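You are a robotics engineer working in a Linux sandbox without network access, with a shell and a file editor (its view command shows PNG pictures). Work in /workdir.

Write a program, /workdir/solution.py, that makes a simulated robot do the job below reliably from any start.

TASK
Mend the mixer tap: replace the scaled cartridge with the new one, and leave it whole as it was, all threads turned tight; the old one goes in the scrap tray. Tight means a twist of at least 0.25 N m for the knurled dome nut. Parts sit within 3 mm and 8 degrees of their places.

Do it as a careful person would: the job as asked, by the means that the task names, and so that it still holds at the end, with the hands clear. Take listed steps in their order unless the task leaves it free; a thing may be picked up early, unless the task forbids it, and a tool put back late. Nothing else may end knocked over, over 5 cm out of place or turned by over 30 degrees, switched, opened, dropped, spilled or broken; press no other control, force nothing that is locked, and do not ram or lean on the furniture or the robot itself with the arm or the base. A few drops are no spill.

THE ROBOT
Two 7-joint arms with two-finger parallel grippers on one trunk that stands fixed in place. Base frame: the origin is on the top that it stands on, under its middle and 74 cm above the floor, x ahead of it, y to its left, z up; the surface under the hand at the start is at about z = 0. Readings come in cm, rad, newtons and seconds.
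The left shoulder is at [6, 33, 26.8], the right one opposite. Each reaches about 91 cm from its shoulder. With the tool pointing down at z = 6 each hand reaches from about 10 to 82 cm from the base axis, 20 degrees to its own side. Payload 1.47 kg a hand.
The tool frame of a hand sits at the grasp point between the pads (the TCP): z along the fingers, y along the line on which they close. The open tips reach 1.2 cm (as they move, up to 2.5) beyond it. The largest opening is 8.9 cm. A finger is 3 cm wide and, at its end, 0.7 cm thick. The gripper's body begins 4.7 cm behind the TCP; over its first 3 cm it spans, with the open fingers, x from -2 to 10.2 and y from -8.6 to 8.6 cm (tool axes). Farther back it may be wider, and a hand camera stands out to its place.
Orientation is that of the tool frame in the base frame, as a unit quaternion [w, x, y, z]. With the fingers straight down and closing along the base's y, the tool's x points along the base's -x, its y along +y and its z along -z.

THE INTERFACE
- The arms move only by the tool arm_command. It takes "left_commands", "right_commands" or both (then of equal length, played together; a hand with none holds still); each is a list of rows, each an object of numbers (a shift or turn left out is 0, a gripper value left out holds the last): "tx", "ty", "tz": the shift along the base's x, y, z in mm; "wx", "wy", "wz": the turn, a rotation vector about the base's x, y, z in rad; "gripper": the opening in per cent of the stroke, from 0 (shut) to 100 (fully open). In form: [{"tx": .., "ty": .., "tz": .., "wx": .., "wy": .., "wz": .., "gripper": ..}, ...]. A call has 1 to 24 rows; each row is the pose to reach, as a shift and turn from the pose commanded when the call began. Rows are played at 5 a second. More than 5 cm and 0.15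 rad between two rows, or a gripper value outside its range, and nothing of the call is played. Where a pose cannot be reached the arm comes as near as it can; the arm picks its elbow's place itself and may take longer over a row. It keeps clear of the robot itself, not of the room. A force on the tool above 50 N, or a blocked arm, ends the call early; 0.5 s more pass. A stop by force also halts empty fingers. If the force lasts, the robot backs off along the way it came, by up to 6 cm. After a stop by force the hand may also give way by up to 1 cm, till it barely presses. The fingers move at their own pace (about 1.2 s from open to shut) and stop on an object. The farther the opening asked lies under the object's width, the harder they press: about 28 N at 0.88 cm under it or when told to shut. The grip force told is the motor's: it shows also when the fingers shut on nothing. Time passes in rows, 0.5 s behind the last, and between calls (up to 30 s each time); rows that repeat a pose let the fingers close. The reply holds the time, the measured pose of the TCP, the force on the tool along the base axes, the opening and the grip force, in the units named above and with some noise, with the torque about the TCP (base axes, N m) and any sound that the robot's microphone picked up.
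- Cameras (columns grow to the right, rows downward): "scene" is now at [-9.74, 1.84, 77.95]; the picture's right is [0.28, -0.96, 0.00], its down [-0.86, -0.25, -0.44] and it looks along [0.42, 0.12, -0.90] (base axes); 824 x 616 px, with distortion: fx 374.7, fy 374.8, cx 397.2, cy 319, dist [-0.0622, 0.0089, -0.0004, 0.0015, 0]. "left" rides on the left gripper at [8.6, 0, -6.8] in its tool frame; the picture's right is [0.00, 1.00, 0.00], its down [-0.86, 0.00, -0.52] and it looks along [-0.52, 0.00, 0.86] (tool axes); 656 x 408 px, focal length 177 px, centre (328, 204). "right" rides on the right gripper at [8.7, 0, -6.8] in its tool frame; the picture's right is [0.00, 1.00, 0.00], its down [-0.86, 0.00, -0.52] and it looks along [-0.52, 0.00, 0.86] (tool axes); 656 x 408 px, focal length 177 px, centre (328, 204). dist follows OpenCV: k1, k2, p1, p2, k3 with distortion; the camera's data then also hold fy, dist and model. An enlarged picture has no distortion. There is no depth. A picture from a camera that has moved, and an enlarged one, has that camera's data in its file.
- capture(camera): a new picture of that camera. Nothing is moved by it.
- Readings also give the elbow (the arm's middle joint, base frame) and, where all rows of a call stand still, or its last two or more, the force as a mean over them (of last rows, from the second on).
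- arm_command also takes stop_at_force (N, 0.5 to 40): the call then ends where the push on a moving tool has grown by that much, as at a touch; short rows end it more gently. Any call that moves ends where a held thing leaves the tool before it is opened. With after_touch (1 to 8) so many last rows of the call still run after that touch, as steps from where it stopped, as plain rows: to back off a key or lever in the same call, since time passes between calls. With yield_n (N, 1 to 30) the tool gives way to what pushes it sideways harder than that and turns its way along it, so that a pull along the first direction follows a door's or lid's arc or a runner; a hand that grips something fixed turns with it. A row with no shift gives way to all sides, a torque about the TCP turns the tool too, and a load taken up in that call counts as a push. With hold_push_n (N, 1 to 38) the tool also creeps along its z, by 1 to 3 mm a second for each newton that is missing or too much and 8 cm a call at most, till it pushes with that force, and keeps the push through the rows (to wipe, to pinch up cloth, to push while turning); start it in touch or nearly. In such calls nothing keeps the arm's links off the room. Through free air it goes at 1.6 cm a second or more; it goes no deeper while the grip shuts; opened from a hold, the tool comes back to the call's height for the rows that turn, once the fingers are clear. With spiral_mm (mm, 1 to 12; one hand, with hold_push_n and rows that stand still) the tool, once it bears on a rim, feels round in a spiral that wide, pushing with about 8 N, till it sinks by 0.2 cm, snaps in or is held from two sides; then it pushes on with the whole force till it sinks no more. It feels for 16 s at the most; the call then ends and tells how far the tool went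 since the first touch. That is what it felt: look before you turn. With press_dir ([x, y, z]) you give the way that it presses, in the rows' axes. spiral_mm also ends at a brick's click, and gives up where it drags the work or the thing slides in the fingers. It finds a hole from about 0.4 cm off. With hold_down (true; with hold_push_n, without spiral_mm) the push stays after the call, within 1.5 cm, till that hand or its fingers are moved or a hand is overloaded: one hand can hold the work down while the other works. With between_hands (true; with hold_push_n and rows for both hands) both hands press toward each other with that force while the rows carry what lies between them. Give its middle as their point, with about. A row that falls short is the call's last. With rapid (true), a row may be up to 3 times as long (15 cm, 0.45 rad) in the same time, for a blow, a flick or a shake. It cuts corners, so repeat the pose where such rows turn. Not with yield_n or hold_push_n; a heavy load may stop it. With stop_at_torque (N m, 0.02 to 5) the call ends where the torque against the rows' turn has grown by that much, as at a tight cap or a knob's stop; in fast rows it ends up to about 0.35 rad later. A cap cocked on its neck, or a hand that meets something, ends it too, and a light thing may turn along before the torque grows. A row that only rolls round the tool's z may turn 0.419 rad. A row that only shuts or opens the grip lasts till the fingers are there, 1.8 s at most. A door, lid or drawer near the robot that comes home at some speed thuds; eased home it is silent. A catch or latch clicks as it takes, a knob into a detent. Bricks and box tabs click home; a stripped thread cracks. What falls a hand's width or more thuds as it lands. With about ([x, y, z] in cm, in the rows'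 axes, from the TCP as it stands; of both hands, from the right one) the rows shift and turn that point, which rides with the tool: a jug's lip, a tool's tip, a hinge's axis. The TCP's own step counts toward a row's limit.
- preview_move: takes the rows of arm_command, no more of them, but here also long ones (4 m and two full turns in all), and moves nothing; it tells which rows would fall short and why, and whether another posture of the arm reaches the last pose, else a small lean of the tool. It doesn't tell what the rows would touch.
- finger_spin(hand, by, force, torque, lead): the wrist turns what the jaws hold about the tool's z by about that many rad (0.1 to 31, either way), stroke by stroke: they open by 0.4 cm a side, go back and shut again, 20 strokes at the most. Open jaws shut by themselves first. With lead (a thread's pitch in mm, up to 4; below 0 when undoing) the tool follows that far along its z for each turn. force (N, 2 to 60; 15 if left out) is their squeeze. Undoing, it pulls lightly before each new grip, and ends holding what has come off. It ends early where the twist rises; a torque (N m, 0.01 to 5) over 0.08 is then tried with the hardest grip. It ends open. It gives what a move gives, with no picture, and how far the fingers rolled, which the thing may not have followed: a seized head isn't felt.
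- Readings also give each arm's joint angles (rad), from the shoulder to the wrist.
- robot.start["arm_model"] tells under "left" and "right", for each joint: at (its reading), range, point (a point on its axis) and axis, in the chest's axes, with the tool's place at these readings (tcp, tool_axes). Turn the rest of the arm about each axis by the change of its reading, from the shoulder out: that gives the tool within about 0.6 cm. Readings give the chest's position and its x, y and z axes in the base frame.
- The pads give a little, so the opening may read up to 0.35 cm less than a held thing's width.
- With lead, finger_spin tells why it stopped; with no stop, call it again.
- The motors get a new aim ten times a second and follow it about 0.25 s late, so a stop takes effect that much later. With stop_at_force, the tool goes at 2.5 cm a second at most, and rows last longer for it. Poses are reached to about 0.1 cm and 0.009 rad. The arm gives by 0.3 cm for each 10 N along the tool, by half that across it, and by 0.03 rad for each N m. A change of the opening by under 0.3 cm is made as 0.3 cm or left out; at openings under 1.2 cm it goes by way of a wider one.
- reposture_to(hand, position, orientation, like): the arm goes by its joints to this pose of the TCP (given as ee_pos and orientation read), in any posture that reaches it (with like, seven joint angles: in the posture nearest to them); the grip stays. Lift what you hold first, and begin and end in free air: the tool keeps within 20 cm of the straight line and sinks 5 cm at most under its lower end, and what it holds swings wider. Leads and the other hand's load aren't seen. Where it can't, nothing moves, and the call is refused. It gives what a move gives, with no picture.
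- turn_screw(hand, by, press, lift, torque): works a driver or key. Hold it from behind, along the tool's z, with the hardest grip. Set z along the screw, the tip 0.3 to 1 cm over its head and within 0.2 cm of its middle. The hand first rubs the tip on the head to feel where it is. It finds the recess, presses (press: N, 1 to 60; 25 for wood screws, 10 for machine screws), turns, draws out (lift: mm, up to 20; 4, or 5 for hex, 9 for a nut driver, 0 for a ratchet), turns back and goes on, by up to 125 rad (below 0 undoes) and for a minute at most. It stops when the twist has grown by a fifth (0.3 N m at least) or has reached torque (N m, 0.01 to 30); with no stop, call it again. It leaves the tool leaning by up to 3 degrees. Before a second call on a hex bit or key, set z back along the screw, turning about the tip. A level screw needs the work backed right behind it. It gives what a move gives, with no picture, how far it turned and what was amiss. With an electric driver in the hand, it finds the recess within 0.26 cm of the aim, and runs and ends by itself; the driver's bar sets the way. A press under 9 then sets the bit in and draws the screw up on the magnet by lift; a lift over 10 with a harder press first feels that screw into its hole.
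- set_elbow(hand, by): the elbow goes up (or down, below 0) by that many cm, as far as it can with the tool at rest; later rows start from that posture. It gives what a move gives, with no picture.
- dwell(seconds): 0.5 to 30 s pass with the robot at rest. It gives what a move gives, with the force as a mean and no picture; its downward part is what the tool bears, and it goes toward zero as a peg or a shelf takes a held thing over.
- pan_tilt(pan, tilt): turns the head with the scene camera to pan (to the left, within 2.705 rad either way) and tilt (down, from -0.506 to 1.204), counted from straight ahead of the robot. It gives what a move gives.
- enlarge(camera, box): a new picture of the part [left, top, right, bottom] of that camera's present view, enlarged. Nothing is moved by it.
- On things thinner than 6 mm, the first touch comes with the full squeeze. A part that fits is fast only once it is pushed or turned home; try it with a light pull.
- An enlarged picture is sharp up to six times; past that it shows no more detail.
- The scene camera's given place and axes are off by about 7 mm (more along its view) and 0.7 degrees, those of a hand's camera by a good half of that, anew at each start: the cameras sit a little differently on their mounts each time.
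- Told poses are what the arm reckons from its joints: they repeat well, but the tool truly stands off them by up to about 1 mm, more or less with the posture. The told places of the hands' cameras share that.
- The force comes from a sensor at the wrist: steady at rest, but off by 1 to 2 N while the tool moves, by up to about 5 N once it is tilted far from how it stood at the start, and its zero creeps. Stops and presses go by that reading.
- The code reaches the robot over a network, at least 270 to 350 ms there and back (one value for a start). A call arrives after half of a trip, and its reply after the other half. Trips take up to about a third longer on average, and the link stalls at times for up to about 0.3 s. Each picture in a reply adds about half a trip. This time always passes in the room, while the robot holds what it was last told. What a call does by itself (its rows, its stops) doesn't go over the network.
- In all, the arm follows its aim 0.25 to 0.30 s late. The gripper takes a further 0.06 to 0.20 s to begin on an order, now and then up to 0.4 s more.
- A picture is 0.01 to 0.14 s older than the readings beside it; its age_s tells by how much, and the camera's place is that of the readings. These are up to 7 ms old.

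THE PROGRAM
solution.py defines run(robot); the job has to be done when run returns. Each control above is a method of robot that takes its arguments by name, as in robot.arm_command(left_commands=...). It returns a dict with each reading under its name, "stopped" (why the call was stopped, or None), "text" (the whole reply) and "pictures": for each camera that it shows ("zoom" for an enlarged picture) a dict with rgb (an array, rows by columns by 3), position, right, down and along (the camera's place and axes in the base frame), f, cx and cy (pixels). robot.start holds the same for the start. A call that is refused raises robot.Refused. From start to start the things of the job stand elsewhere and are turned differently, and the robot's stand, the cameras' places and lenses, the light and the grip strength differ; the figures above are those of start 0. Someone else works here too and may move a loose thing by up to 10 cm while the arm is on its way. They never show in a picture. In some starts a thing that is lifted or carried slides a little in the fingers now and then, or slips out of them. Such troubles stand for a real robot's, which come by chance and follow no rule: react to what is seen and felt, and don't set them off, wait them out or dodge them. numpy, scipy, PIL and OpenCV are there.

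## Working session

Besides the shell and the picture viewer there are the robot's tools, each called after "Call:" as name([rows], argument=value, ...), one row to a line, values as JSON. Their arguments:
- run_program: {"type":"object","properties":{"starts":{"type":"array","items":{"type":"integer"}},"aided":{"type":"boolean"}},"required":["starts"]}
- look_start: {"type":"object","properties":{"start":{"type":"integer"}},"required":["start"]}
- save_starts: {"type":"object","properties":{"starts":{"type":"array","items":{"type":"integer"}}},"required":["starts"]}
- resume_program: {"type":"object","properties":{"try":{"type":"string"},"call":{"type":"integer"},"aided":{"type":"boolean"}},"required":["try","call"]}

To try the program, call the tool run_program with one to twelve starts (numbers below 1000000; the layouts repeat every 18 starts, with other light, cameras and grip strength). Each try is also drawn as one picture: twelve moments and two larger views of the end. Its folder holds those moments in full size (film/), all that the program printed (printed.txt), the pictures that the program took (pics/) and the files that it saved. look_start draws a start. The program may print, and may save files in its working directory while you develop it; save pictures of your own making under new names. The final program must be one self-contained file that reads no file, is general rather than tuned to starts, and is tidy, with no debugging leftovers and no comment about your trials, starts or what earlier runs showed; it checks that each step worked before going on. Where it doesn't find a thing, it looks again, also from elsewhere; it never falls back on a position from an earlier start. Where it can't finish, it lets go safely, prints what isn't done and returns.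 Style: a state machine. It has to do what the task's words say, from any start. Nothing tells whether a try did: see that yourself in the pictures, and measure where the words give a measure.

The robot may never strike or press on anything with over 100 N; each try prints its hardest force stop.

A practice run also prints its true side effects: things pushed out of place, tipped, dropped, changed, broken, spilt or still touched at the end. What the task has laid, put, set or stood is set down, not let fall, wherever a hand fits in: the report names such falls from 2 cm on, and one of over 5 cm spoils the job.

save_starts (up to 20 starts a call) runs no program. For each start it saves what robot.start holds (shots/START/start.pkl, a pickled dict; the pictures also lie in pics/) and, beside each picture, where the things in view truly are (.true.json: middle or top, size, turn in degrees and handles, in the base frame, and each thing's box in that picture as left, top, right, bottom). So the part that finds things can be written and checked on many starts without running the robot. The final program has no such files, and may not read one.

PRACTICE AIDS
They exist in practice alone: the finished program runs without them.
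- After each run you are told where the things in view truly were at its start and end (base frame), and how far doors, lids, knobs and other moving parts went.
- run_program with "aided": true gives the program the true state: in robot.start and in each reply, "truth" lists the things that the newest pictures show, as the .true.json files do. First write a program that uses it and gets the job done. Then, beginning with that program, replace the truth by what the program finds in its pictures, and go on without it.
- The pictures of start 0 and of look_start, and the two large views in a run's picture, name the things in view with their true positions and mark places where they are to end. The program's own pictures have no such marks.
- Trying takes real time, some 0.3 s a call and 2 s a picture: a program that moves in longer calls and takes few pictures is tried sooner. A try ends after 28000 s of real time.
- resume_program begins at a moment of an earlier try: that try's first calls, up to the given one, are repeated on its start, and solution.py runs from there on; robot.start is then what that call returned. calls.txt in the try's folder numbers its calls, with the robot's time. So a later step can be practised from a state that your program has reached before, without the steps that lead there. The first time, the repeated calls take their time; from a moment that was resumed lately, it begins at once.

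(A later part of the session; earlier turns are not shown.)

```bash
cd /workdir; ls; ls dev; wc -l src/*.py; cat dev/build.sh
```

```text
dev
pics
runs
shots
solution.py
src
start0
a1.py
a2.py
a3.pkl
a3.py
build.sh
c1.py
cal0.pkl
cal0.py
cal009.npy
cases
cases.py
data.py
dims.py
drift.py
e1.py
e2.py
e3.py
ed.py
f1.txt
f2.txt
fake.py
fuzz.py
fuzz_moved.txt
fuzz_topple.txt
g1.py
g2.py
g3.py
g4.py
g5.py
g6.py
g7.py
g8.py
gaps.py
h2.py
hooks.py
hough.py
job0.py
k1.py
k2.py
k3.py
k4.py
k5.py
k6.py
lm.py
m.png
m1.png
m2.png
mc.py
mc2.py
mc2.txt
mc3.py
mc_lever.pkl
mc_new.pkl
mc_nut.pkl
mont.py
moves.pkl
o1.py
o2.py
p1.py
pr.sh
q1.py
q2.py
q3.py
q4.py
q5.py
q6.py
q7.py
q8.py
q9.py
r1.py
replay.py
s3.py
sheet_left_0.png
sheet_left_1.png
sheet_left_2.png
sheet_right_0.png
sheet_right_1.png
sheet_right_2.png
sheet_scene_0.png
sheet_scene_1.png
sheet_scene_2.png
slips.py
smoke.py
sol_031.py
src_031
src_034
src_v0
t1.py
t2.py
t3.py
t4.py
t5.py
tab.py
vis.py
why.py
x1.py
x2.py
x20.py
x21.py
x22.py
x22_old.py
x23.py
x3.py
x4.py
x5.py
x6.py
x7.py
x8.py
xlib.py
   234 src/a_geom.py
   269 src/b_arm.py
   115 src/c_parts.py
   428 src/d_vision.py
   349 src/e_plan.py
   170 src/f_eyes.py
   467 src/g_hands.py
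   264 src/h_job.py
  2296 total
#!/bin/sh
# build.sh [extra dev files...]
cd /workdir; cat src/*.py "$@" > solution.py; python -m py_compile solution.py && rm -rf __pycache__
```

```bash
cd /workdir; cat src/a_geom.py src/b_arm.py src/c_parts.py
```

```text
"""Replace the cartridge of a mixer tap.

Lengths are in cm, angles in rad, forces in N. A pose is a 4 x 4 matrix in the
base frame. The origin of a part lies on its axis, at its foot; the spout of the
tap and the handle of the lever point along their -y.
"""
import heapq
import itertools
from collections import Counter
from contextlib import suppress
from functools import cached_property, lru_cache, partial
from typing import NamedTuple

import cv2
import numpy as np
from scipy import ndimage
from scipy.optimize import least_squares
from scipy.spatial import ConvexHull
from scipy.spatial.transform import Rotation


class Setback(Exception):
    """A step did not work out; the job takes stock and tries again."""


class Impasse(Exception):
    """The job cannot go on."""


# ---------------------------------------------------------------- poses

def shift(x=0.0, y=0.0, z=0.0):
    pose = np.eye(4)
    pose[:3, 3] = x, y, z
    return pose


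def turn(x=0.0, y=0.0, z=0.0):
    pose = np.eye(4)
    pose[:3, :3] = cv2.Rodrigues(np.array([x, y, z], float))[0]
    return pose


def standing(x, y, z=0.0, yaw=0.0):
    return shift(x, y, z) @ turn(z=yaw)


def inverse(pose):
    return np.linalg.inv(pose)


def carry(pose, points):
    return np.asarray(points, float) @ pose[:3, :3].T + pose[:3, 3]


def place_of(pose):
    return pose[:3, 3].copy()


def rotvec_of(pose):
    return Rotation.from_matrix(pose[:3, :3]).as_rotvec()


def yaw_of(pose):
    return np.arctan2(pose[1, 0], pose[0, 0])


def tilt_of(pose):
    return np.arccos(np.clip(pose[2, 2], -1.0, 1.0))


def apart(a, b):
    """Distance and angle between two poses."""
    return np.linalg.norm(a[:3, 3] - b[:3, 3]), np.linalg.norm(rotvec_of(inverse(a) @ b))


def alike(a, b, distance, angle):
    return bool(np.less(apart(a, b), (distance, angle)).all())


def blend(a, b, share):
    pose = turn(*share * rotvec_of(b @ inverse(a))) @ a
    pose[:3, 3] = a[:3, 3] + share * (b[:3, 3] - a[:3, 3])
    return pose


def wrapped(angle, period=2 * np.pi):
    return (angle + period / 2) % period - period / 2


def unit(vectors):
    return vectors / np.maximum(np.linalg.norm(vectors, axis=-1, keepdims=True), 1e-9)


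def straight(start, goal, step=3.0):
    """Poses on the way from one pose to another, short enough for rows."""
    distance, angle = apart(start, goal)
    count = int(max(1, np.ceil(distance / step - 0.01), np.ceil(angle / 0.13)))
    return [blend(start, goal, (i + 1) / count) for i in range(count)]


def cheapest(options):
    """The choices of some (cost, choice) pairs in the order of their costs; a cost of None rules one out."""
    return [choice for _, choice in sorted((pair for pair in options if pair[0] is not None), key=lambda pair: pair[0])]


def cheapest_by_stages(options, *stages):
    """Like cheapest, with further costs of each choice that are worked out only as far as they matter."""
    heap = sorted((cost, number, 0, choice) for number, (cost, choice) in enumerate(options))
    while heap:
        cost, number, stage, choice = heapq.heappop(heap)
        if stage == len(stages):
            yield choice
        elif (more := stages[stage](choice)) is not None:
            heapq.heappush(heap, (cost + more, number, stage + 1, choice))


DOWN = turn(x=np.pi)


# ---------------------------------------------------------------- shapes

class Solid:
    """The convex hull of some points."""

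    def __init__(self, points):
        self.corners = np.array(points, float)
        bounds = np.c_[np.r_[np.eye(3), -np.eye(3)], np.r_[-self.corners.max(0), self.corners.min(0)]]
        planes = np.unique(np.round(np.r_[ConvexHull(self.corners).equations, bounds], 5), axis=0)
        self.normals, self.offsets = planes[:, :3], planes[:, 3]

    def distance(self, points):
        """A lower bound of the distance from the surface; below 0 inside."""
        return (points @ self.normals.T + self.offsets).max(-1)

    def entry(self, eye, points, skin=0.0):
        """The share of the way from the eye to each point at which the solid begins, else inf."""
        outside = self.normals @ eye + self.offsets + skin
        rate = (points - eye) @ self.normals.T
        share = -outside / np.where(np.abs(rate) < 1e-9, 1e-9, rate)
        enters = np.where(rate <= -1e-9, share, 0.0).max(1)
        leaves = np.where(rate > -1e-9, share, np.inf).min(1)
        return np.where(enters < leaves, enters, np.inf)


def circle(radius, z=0.0, count=32):
    angles = np.arange(count) * 2 * np.pi / count
    return np.c_[radius * np.cos(angles), radius * np.sin(angles), np.full(count, z)]


def lathe(*profile):
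    return Solid(np.vstack([circle(radius, z) for radius, z in profile]))


def grid(xs, ys, zs):
    return np.array(list(itertools.product(xs, ys, zs)), float)


def block(xs, ys, zs):
    return Solid(grid(xs, ys, zs))


def beam(*sections):
    """A bar along y; each section is (y, half width, bottom, top)."""
    return Solid([(x, y, z) for y, half, bottom, top in sections for x in (-half, half) for z in (bottom, top)])


def ring(radius, z, x=0.0, y=0.0, count=36):
    """A closed line whose sides touch a level circle."""
    corners = circle(radius / np.cos(np.pi / count), z, count) + [x, y, 0]
    return np.r_[corners, corners[:1]]


def frame_of(xs, ys, z):
    """A closed line round a level rectangle."""
    return [(xs[i], ys[j], z) for i, j in ((0, 0), (1, 0), (1, 1), (0, 1), (0, 0))]


class Shape:
    """A thing as solids, and what a camera sees of it: creases, round sides and spots of colour."""

    def __init__(self, solids, creases=(), barrels=(), spots=(), spacing=0.35, spot_depth=0.0, chrome=False):
        self.solids, self.barrels, self.spacing, self.chrome = list(solids), list(barrels), spacing, chrome
        self.creases, self.spots, self.spot_depth = list(creases), list(spots), spot_depth
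        points, tangents = [np.zeros((0, 3))], [np.zeros((0, 3))]
        for line in self.creases:
            for a, b in zip(np.array(line[:-1], float), np.array(line[1:], float)):
                count = max(1, round(np.linalg.norm(b - a) / spacing))
                points.append(a + np.outer((np.arange(count) + 0.5) / count, b - a))
                tangents.append(np.tile(unit(b - a), (count, 1)))
        self.points, self.tangents = np.vstack(points), np.vstack(tangents)
        self.corners = np.vstack([solid.corners for solid in self.solids])
        self.middle = (self.corners.min(0) + self.corners.max(0)) / 2
        self.radius = np.linalg.norm(self.corners - self.middle, axis=1).max()
        outline = np.r_[self.corners[::5], self.points[::6]]
        self.balls = np.c_[outline, np.zeros(len(outline))]

    def distance(self, points):
        return np.min([solid.distance(points) for solid in self.solids], axis=0)

    def outward(self, points):
        """The directions in which the surface faces near some points."""
        return unit(np.transpose([self.distance(points + step) - self.distance(points - step)
                                  for step in 0.12 * np.eye(3)]))

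    def gap(self, points, radii, enough=6.0):
        """The least distance of some balls in the thing's own frame, as far as it is small."""
        near = np.linalg.norm(points - self.middle, axis=1) - radii < self.radius + enough
        return (self.distance(points[near]) - radii[near]).min(initial=enough) if near.any() else enough

    def grounded(self, pose):
        """A pose moved so that the thing touches level ground, with its middle over the origin."""
        return shift(*-carry(pose, self.middle)[:2], -carry(pose, self.corners)[:, 2].min()) @ pose

    def hides(self, eye, points, depth=0.0):
        """Which points the thing hides from an eye, all in its own frame, if it is clear to some depth."""
        return np.any([solid.entry(eye, points, skin=0.04 + depth) < 1 for solid in self.solids], axis=0)

    def seen_spots(self, eye):
        return [(colour, points[~self.hides(eye, points, self.spot_depth)]) for colour, points in self.spots]

    def edges(self, eye):
        """Points and directions of the edges that an eye sees, all in the thing's own frame."""
        points, tangents = [self.points], [self.tangents]
        away, bearing = np.hypot(*eye[:2]), np.arctan2(eye[1], eye[0])
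        for (radius, low, high), side in itertools.product(self.barrels, (-1, 1)):
            if away > 1.1 * radius:
                angle = bearing + side * np.arccos(radius / away)
                heights = np.arange(low + self.spacing / 2, high, self.spacing)
                points.append(np.array([(radius * np.cos(angle), radius * np.sin(angle), z) for z in heights]))
                tangents.append(np.tile([0.0, 0.0, 1.0], (len(heights), 1)))
        points, tangents = np.vstack(points), np.vstack(tangents)
        seen = ~self.hides(eye, points)
        return points[seen], tangents[seen]


# ---------------------------------------------------------------- arms

STROKE = 8.9
ROLL_LIMIT = 2.75
ROWS_PER_CALL = 20


def tip_reach(opening):
    """How far the finger tips stand beyond the TCP: they swing forward as they shut."""
    return np.sqrt(5.47 ** 2 - (3.5 - (STROKE - opening) / 2) ** 2) - 3.0


def finger_balls(opening):
    """The two fingers with their links as balls (x, y, z, radius) in the tool frame."""
    one = [(x * half, out, -back, radius)
           for half, out, back, radius in ((1.3, 0.2, 0.2, 0.22), (0.7, 0.35, 0.4, 0.4), (1.1, 0.4, 1.1, 0.45),
                                           (1.1, 0.4, 1.8, 0.45), (1.0, 0.6, 2.6, 0.65), (0.8, 0.9, 3.5, 0.9),
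                                           (0.7, 1.2, 4.7, 1.1), (0.5, 2.6, 6.1, 1.5))
           for x in (-1, 0, 1)]
    one = np.array(one) + [0, opening / 2, tip_reach(opening), 0]
    return np.r_[one, one * [1, -1, 1, 1]]


CAMERA_BALL = np.array([8.7, 0, -6.9, 2.3])
PALM_BALLS = np.array([
    (0, -3.2, -7, 2.5), (0, 0, -7, 2.5), (0, 3.2, -7, 2.5), (0, -2.4, -11, 3.9), (0, 2.4, -11, 3.9),
    (0, -5.8, -14.5, 1.9), (0, 5.8, -14.5, 1.9), (0, 0, -15, 4.5), (0, 0, -20, 4.6), (0, 0, -25, 5.6),
    CAMERA_BALL, (6.7, 0, -9, 1.4), (4.8, 0, -11, 1.4), (-4.4, 0, -10.5, 3.0)])


def moved_balls(pose, balls):
    return np.c_[carry(pose, balls[:, :3]), balls[:, 3]]


def ball_gap(some, others):
    return (np.linalg.norm(some[:, None, :3] - others[:, :3], axis=2) - some[:, 3:] - others[:, 3]).min()


def hand_balls(opening):
    return np.r_[finger_balls(opening), PALM_BALLS]


def guard_balls(opening):
    """The hand on its way out along -z, with the further margins that the robot keeps between it and an arm."""
    balls = np.r_[finger_balls(opening) + [0, 0, 0, 3.0], PALM_BALLS, [CAMERA_BALL + [0, 0, 0, 2.3]]]
    return np.vstack([balls - [0, 0, back, 0] for back in (0, 3, 6, 9)])


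class Link:
    """Passes calls to the robot; keeps the newest readings, the sounds heard and the pictures that still hold."""

    def __init__(self, robot):
        self.robot, self.now = robot, robot.start
        self.pictures = dict(robot.start["pictures"])
        self.sounds = []

    def call(self, name, **arguments):
        try:
            reply = getattr(self.robot, name)(**arguments)
        except self.robot.Refused as refusal:
            raise Setback(f"{name} was refused: {refusal}") from refusal
        if name not in ("capture", "enlarge", "preview_move"):
            self.now, self.pictures = reply, {}
        self.sounds += [line for line in reply["text"].splitlines() if line.startswith("heard")]
        return reply

    def heard(self, sound):
        return any(sound in line for line in self.sounds)


class Arm:
    """One arm: its readings, its kinematics and its moves."""

    def __init__(self, link, side):
        self.link, self.side = link, side
        model = link.now["arm_model"][side]
        chest = np.array(link.now["chest position"])
        self.rest = np.array(model["at"])
        self.limits = np.array(model["range"])
        self.axes = unit(np.array(model["axis"]))
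        self.pivots = np.array(model["point"]) + chest
        self.rest_tool = self.pose
        self.shoulder = self.pivots[0]
        self.foot = np.c_[np.linspace(self.shoulder * [1, 1, 0], self.shoulder, 7), [6.6, 5.5, 5.3, 5.3, 5.5, 5.8, 5.8]]
        self.sense = np.sign(self.axes[0, 2])
        self.aim = self.pose
        self.held, self.hold = None, None

    def reading(self, name):
        return np.array(self.link.now[f"{self.side}_{name}"], float)

    @property
    def pose(self):
        pose = shift(*self.reading("ee_pos"))
        pose[:3, :3] = Rotation.from_quat(np.roll(self.reading("orientation"), -1)).as_matrix()
        return pose

    @property
    def opening(self):
        return float(self.reading("grip_width"))

    @property
    def joints(self):
        return self.reading("joint angles")

    @property
    def force(self):
        return self.reading("ft_force")

    @property
    def load_pose(self):
        """Where the held part is."""
        return self.pose @ inverse(self.hold.tool)

    def polar(self, point):
        """Distance and bearing of a point from the arm's foot."""
        x, y = point[0] - self.shoulder[0], point[1] - self.shoulder[1]
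        return np.hypot(x, y), np.arctan2(y, x)

    def roll(self, tool):
        """The wrist's roll from its middle, where the camera faces away from the arm's foot."""
        return wrapped(yaw_of(tool) - self.polar(tool[:3, 3] - 25 * tool[:3, 2])[1])

    def crossing(self, goal, turning):
        """Poses at height 0 round the arm's foot to under a goal; the hand turns between two shares of the way."""
        ends = []
        for tool, near in ((self.aim, -self.sense * self.joints[6]), (goal, 0.0)):
            reach, bearing = self.polar(tool[:3, 3])
            roll = near + wrapped(yaw_of(tool) - bearing - near)
            ends.append((np.array([reach, bearing, roll]), inverse(standing(*tool[:3, 3], yaw_of(tool))) @ tool))
        (first, first_lean), (last, last_lean) = ends
        (outward, swing, roll), haste = last - first, 1 / np.ptp(turning)
        length = max(np.hypot(outward, swing * max(first[0], last[0])), abs(goal - self.aim)[2, 3])
        angle = max(abs(swing), abs(swing + haste * roll) + haste * apart(first_lean, last_lean)[1])
        poses = []
        for share in np.linspace(0, 1, 2 + int(max(length / 3.0, angle / 0.13))):
            turned = np.interp(share, turning, (0, 1))
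            reach, bearing, roll = first + [share, share, turned] * (last - first)
            poses.append(standing(*self.shoulder[:2], 0, bearing) @ standing(reach, 0, 0, roll)
                         @ blend(first_lean, last_lean, turned))
        return poses

    def forward(self, joints):
        """The tool's pose and each joint's axis and pivot at these joint angles."""
        chain, axes, pivots = np.eye(4), [], []
        for axis, pivot, angle in zip(self.axes, self.pivots, joints - self.rest):
            axes.append(chain[:3, :3] @ axis)
            pivots.append(carry(chain, pivot))
            chain = chain @ shift(*pivot) @ turn(*axis * angle) @ shift(*-pivot)
        return chain @ self.rest_tool, np.array(axes), np.array(pivots)

    def nearer(self, joints, tool, free=slice(7)):
        """The joint angles after the least motion of some joints toward a pose, and how far that was off before."""
        pose, axes, pivots = self.forward(joints)
        miss, step = np.r_[tool[:3, 3] - pose[:3, 3], 20 * rotvec_of(tool @ inverse(pose))], np.zeros(7)
        rates = np.c_[np.cross(axes, pose[:3, 3] - pivots), 20 * axes][free]
        step[free] = rates @ np.linalg.solve(rates.T @ rates + 0.3 * np.eye(6), miss)
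        return joints + step / max(1.0, np.abs(step).max() / 0.4), np.linalg.norm(miss)

    def course(self, poses):
        """The joint angles by which the robot will follow some poses: it lets the elbow drift aside."""
        joints = self.joints
        for pose in poses:
            for _ in range(2):
                joints, _ = self.nearer(joints, pose)
            yield joints

    def posture(self, tool, swivel=0.0):
        """The joint angles that reach a pose with the elbow on top, or swivelled aside; or None."""
        upper, fore, bend, kink = 29.77, 35.12, 0.177, 0.223
        wrist = tool[:3, 3] - 24.7 * tool[:3, 2]
        reach, bearing = self.polar(wrist)
        out, up = reach - 7.6, wrist[2] - self.shoulder[2]
        span = np.clip(np.hypot(out, up), 12.0, 64.0)
        lift = np.arctan2(out, up) - bend - np.arccos((upper ** 2 + span ** 2 - fore ** 2) / (2 * upper * span))
        elbow = np.pi + bend + kink - np.arccos((upper ** 2 + fore ** 2 - span ** 2) / (2 * upper * fore))
        joints = np.array([self.sense * bearing - swivel, lift, swivel, elbow, 0, np.pi - lift - elbow,
                           -self.sense * self.roll(tool)])
        for _ in range(20):
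            joints, miss = self.nearer(joints, tool, free=[0, 1, 3, 4, 5, 6])
            if miss < 0.1:
                inside = (joints > self.limits[:, 0] + 0.05) & (joints < self.limits[:, 1] - 0.05)
                unflipped = joints[3] > 0.7 and abs(joints[4]) < 1.7 and joints[5] > 0.05
                return joints if inside.all() and unflipped and abs(joints[6]) < ROLL_LIMIT else None
        return None

    def link_balls(self, joints):
        """The upper arm and the forearm as balls; their housings stand out sideways at the joints."""
        _, axes, pivots = self.forward(joints)
        upper = [pivots[1] + share * (pivots[2] - pivots[1]) + self.sense * inward * axes[1]
                 for share, inward in ((0, 0), (0, 7.5), (0.3, 7), (0.45, 2), (0.7, 0), (0.9, 0))]
        sleeve = pivots[4] - axes[4] * np.sign(axes[4] @ (pivots[4] - pivots[3])) * 20
        fore = [pivots[3] + share * (sleeve - pivots[3]) + self.sense * inward * axes[3]
                for share, inward in ((0, 1), (0, -6.5), (0.5, -6.5), (1, -6))] + list(np.linspace(sleeve, pivots[4], 4))
        centres = np.array(upper + fore + [pivots[5] + 5.5 * self.sense * axes[5]])
        return np.c_[centres, np.full(len(centres), 5.8)]

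    @lru_cache(maxsize=8)
    def balls_at(self, opening, *joints):
        hand = moved_balls(self.forward(np.array(joints))[0], hand_balls(opening))
        return np.r_[self.foot, self.link_balls(np.array(joints)), hand]

    def balls(self):
        """The whole arm with its hand as it stands."""
        return self.balls_at(self.opening, *self.joints)

    def load_balls(self):
        return moved_balls(inverse(self.hold.tool), SHAPES[self.held].balls) if self.held else np.zeros((0, 4))

    def end_balls(self, opening):
        """The hand and its load in the tool frame."""
        return np.r_[hand_balls(opening), self.load_balls()]

    def rows(self, poses, opening=None):
        rows, turned = [], np.zeros(3)
        for pose in poses:
            short = rotvec_of(pose @ inverse(self.aim))
            turned = min((short + laps * 2 * np.pi * unit(short) for laps in (0, -1, 1)),
                         key=lambda way: np.linalg.norm(way - turned))
            step = np.r_[10 * (pose[:3, 3] - self.aim[:3, 3]), turned]
            rows.append(dict(zip(("tx", "ty", "tz", "wx", "wy", "wz"), step.tolist())))
            if opening is not None:
                rows[-1]["gripper"] = float(np.clip(100 * opening / STROKE, 0, 100))
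        return {f"{self.side}_commands": rows}

    def can_follow(self, poses, opening=None):
        """Asks the robot whether it can go through these poses without meeting itself."""
        chosen = np.unique(np.linspace(0, len(poses) - 1, 24).round().astype(int))
        reply = self.link.call("preview_move", **self.rows([poses[i] for i in chosen], opening))
        return "fall short" not in reply["text"]

    def play(self, poses, opening=None, **options):
        """Plays poses as rows; tells why the arm stopped early, or None."""
        for first in range(0, len(poses), ROWS_PER_CALL):
            batch = poses[first:first + ROWS_PER_CALL]
            reply = self.link.call("arm_command", **self.rows(batch, opening), **options)
            stopped = reply["stopped"] or ("out of reach" if "out of reach" in reply["text"] else None)
            if stopped or "hold_push_n" in options:
                self.aim = self.pose
                return stopped
            self.aim = batch[-1]
        return None

    def line(self, goal, step=3.0, **options):
        """Moves the tool straight to a pose; tells why it stopped early, or None."""
        return self.play(straight(self.aim, goal, step), **options)

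    def grip(self, opening):
        self.play([self.aim], opening)

    def force_at_rest(self):
        self.play([self.aim] * 3)
        return self.force

    def settle(self, slack, joints=None):
        """Takes a posture, the usual one if none is given, in steps so small that the tool strays by less than the slack."""
        now, joints = self.joints, self.posture(self.aim) if joints is None else joints
        if joints is None or (np.abs(joints - now).max() < 0.08 and np.allclose(self.pose, self.aim, atol=0.08)):
            return
        count = int(np.sqrt(apart(self.forward((now + joints) / 2)[0], self.aim)[0] / slack)) + 1
        quaternion = np.roll(Rotation.from_matrix(self.aim[:3, :3]).as_quat(), 1)
        with suppress(Setback):
            for like in np.linspace(now, joints, count + 1)[1:] if count < 5 else []:
                self.link.call("reposture_to", hand=self.side, position=self.aim[:3, 3].tolist(),
                               orientation=quaternion.tolist(), like=like.tolist())
        if apart(self.pose, self.aim)[0] > 0.3:
            self.aim = self.pose


# ---------------------------------------------------------------- the things of the job

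PARTS = ("lever", "nut", "old", "new")
LOOSE = (*PARTS, "tray")
NAMES = {"lever": "lever", "nut": "dome nut", "old": "scaled cartridge", "new": "new cartridge",
         "whole": "tap", "tray": "scrap tray", "leaflet": "leaflet"}
SEAT_HEIGHT = {"lever": 12.4, "nut": 9.6, "old": 7.7, "new": 7.7}
CLEAR_HEIGHT = {"lever": 14.2, "nut": 14.2, "old": 10.7, "new": 10.7}
MASS_CENTRE = {"lever": (0, -1.3, 1.6), "nut": (0, 0, 1.3), "old": (0, 0, 2.0), "new": (0, 0, 2.0)}
PLATE_TOP, TRAY_FLOOR = 1.0, 0.4


def tap_shape():
    bolts = [ring(0.41, 1.3, x, y, count=12) for x in (-5.6, 5.6) for y in (-4.6, 4.6)]
    spout = [(-1.5, -3, 7.35), (-1.5, -12.3, 7.45), (1.5, -12.3, 7.45), (1.5, -3, 7.35)]
    plate = np.r_[grid((-6, -4.3, 4.3, 6), (-3, -1, 1, 3), [1]), grid((-4, -2, 0, 2, 4), (-5, 5), [1])]
    around = np.r_[grid((-8.5, 8.5), (-5, 0, 5), [0]), grid((-5, 0, 5), (-7.5, 7.5), [0])]
    return Shape([block((-7, 7), (-6, 6), (0, 1)), lathe((2.65, 1), (2.65, 9.5)), lathe((2.05, 9.5), (2.05, 10.7)),
                  beam((-2, 1.5, 5.2, 7.34), (-12.3, 1.5, 5.2, 7.45))],
                 bolts + [frame_of((-6.98, 6.98), (-5.98, 5.98), 0.97), spout, ring(2.65, 9.52), ring(2.04, 10.7)],
                 spots=[("navy", plate), ("green", around), ("bare", grid([0], np.arange(-11.5, -3.5), [7.45]))],
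                 spacing=0.7)


def lever_shape():
    def on_handle(x, y, depth):
        return x, y, 2.56 - 0.1 * y - depth

    rims = [[on_handle(-1.04, -1.5, root), on_handle(-1.04, -8.7, tip), on_handle(1.04, -8.7, tip),
             on_handle(1.04, -1.5, root)] for root, tip in ((0.08, 0.08), (0.92, 0.57))]
    dots = [ring(0.28, 2.6, x, 0.39, count=12) for x in (-0.39, 0.39)]
    socket = frame_of((-0.54, 0.54), (-0.54, 0.54), 0)
    faces = [on_handle(0, y, depth) for y in np.arange(-8, -2.0) for depth in (0, 0.95 + 0.04 * y)]
    return Shape([lathe((1.89, 0), (1.89, 2.22), (1.69, 2.56)),
                  beam((-0.95, 1.04, 1.71, 2.58), (-8.7, 1.04, 2.86, 3.35))],
                 [ring(1.69, 2.56), ring(1.89, 0, count=18), socket] + dots + rims, [(1.89, 0.3, 2.2)],
                 [("bare", np.r_[faces, circle(1.2, 2.56, 6), circle(1.3, 0, 6)])], 0.45, chrome=True)


def nut_shape():
    return Shape([lathe((2.62, 0), (2.62, 1.75), (2.36, 2.3), (1.22, 2.56))],
                 [ring(1.22, 2.56), ring(2.36, 2.3, count=48), ring(2.62, 1.14), ring(2.62, 0), ring(2.1, 0)],
                 [(2.62, 0, 1.75)], [("bare", np.r_[circle(1.8, 2.44, 12), circle(2.35, 0, 12)])], chrome=True)


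def cartridge_shape(body_colour, stem_colour):
    square = [(-0.5, -0.5), (0.5, -0.5), (0.5, 0.5), (-0.5, 0.5)]
    stem = [[(x, y, 4.25), (x, y, 6.3)] for x, y in square] + [frame_of((-0.35, 0.35), (-0.49, 0.49), 6.49)]
    lugs = [[(side * x, y, z) for x, y in ((1.73, -0.2), (2.0, -0.2), (2.0, 0.2), (1.73, 0.2))]
            for side in (-1, 1) for z in (2.46, 3.1)]
    lugs += [[(x, y, 2.46), (x, y, 3.1)] for x in (-2.0, 2.0) for y in (-0.2, 0.2)]
    body = np.r_[circle(1.45, 0.8, 10), circle(1.45, 1.8, 10), circle(1.45, 2.9, 8), circle(1.0, 0.28, 4)]
    top = np.r_[circle(0.86, 3.8, 6), circle(0.22, 5.5, 4), circle(0.1, 6.2, 3)]
    return Shape([lathe((1.73, 0), (1.73, 3.15)), lathe((1.14, 3.15), (1.14, 4.1), (1.04, 4.25)),
                  Solid(np.r_[grid((-0.5, 0.5), (-0.5, 0.5), (4.25, 6.3)), grid((-0.35, 0.35), (-0.49, 0.49), [6.49])]),
                  block((-2.0, 2.0), (-0.2, 0.2), (2.46, 3.1))],
                 [ring(1.73, 0), ring(1.73, 3.15), ring(1.14, 3.15), ring(1.12, 4.18, count=24)] + stem + lugs,
                 [(1.73, 0, 3.15), (1.14, 3.15, 4.1)], [(body_colour, body), (stem_colour, top)],
                 spacing=0.25, spot_depth=0.28)


def tray_shape():
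    around = np.r_[grid((-7.7, 7.7), (-4, 0, 4), [0]), grid((-4, 0, 4), (-6.7, 6.7), [0])]
    xs, ys = (-6.32, 6.32), (-5.32, 5.32)
    sides = [[(x, -4.3, 3), (x, 4.3, 3)] for x in xs] + [[(-5.3, y, 3), (5.3, y, 3)] for y in ys]
    walls = [block((x, 0.93 * x), ys, (0, 3)) for x in xs] + [block(xs, (y, 0.92 * y), (0, 3)) for y in ys]
    return Shape(walls + [block(xs, ys, (0, TRAY_FLOOR))], sides,
                 spots=[("red", grid((-5.6, -2, 2, 5.6), (-4.6, -1.5, 1.5, 4.6), [3])), ("green", around)], spacing=0.8)


def leaflet_shape():
    def on_face(spots):
        return np.array([(u, -9.65 + 0.494 * v, 0.87 * v) for u, v in spots])

    border = on_face([(-21, 0), (21, 0), (21, 30.45), (-21, 30.45), (-21, 0)])
    paper = on_face([(u, v) for u in (-20, -7, 7, 20) for v in (1, 7, 13.5, 20, 26)] + [(0, 29), (10, 29), (19, 29)])
    print_ = on_face([(-17, 18), (-12, 18), (-4, 4), (1, 4), (9.5, 3.5), (9.5, 9.5), (13, 3.5), (13, 9.5)])
    return Shape([Solid([(x, y, z) for x in (-21, 21) for y, z in ((-9.65, 0), (5.4, 26.5), (9.65, 0))])], [border],
                 spots=[("pale", paper), ("dark", print_), ("green", grid(np.arange(-20, 21, 5), [-12.5], [0]))],
                 spacing=2.0)


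def whole_shape(tap, nut, lever):
    """The tap with its nut and lever on."""
    pieces = ((tap, shift()), (nut, shift(z=SEAT_HEIGHT["nut"])), (lever, shift(z=SEAT_HEIGHT["lever"])))
    return Shape([Solid(carry(pose, solid.corners)) for shape, pose in pieces for solid in shape.solids],
                 [carry(pose, line) for shape, pose in pieces for line in shape.creases], (),
                 [(colour, carry(pose, points)) for shape, pose in (pieces[0], pieces[2]) for colour, points in shape.spots])


def rests(shape, tilts, yaws):
    """The poses in which a thing may lie on level ground, with its middle over the origin."""
    return [shape.grounded(turn(z=yaw) @ tilt) for tilt in tilts for yaw in np.radians(yaws)]


SHAPES = {"tap": tap_shape(), "lever": lever_shape(), "nut": nut_shape(), "old": cartridge_shape("bare", "bare"),
          "new": cartridge_shape("blue", "pale"), "tray": tray_shape(), "leaflet": leaflet_shape()}
SHAPES["whole"] = whole_shape(SHAPES["tap"], SHAPES["nut"], SHAPES["lever"])
ALL_ROUND = range(0, 360, 10)
UPRIGHT = {name: rests(SHAPES[name], [shift()], yaws) for name, yaws in (
    ("whole", ALL_ROUND), ("tray", range(0, 180, 10)), ("leaflet", range(-200, 21, 6)), ("lever", ALL_ROUND),
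    ("nut", [0]), ("old", range(0, 180, 20)), ("new", range(0, 180, 20)))}
TOPPLED = {"lever": rests(SHAPES["lever"], [turn(x=0.098) @ turn(y=angle) for angle in (-np.pi / 2, np.pi / 2)]
                          + [turn(x=0.388), turn(x=-0.08) @ turn(y=np.pi)], ALL_ROUND),
           "nut": rests(SHAPES["nut"], [turn(x=np.pi)], [0]) + rests(SHAPES["nut"], [turn(x=np.pi / 2)], ALL_ROUND),
           "old": rests(SHAPES["old"], [turn(x=np.pi / 2)], ALL_ROUND),
           "new": rests(SHAPES["new"], [turn(x=np.pi / 2)], ALL_ROUND)}
RESTS = {name: poses + TOPPLED.get(name, []) for name, poses in UPRIGHT.items()}
ALIKE_TURNS = {name: np.radians(turns) for name, turns in (
    ("lever", [0]), ("nut", range(0, 360, 15)), ("old", [0, 180]), ("new", [0, 180]), ("tray", [0, 180]))}
PERIOD = {"lever": 2 * np.pi, "nut": 1e-3, "old": np.pi, "new": np.pi}
CAMERA_MAST = [block((-10, 8), (-2.5, 2.5), (7, 11)), lathe((5.5, 0), (5.5, 8)),
               Solid(np.r_[circle(2.5, 10) - [3, 0, 0], circle(2.5, 45) - [11, 0, 0]])]
```

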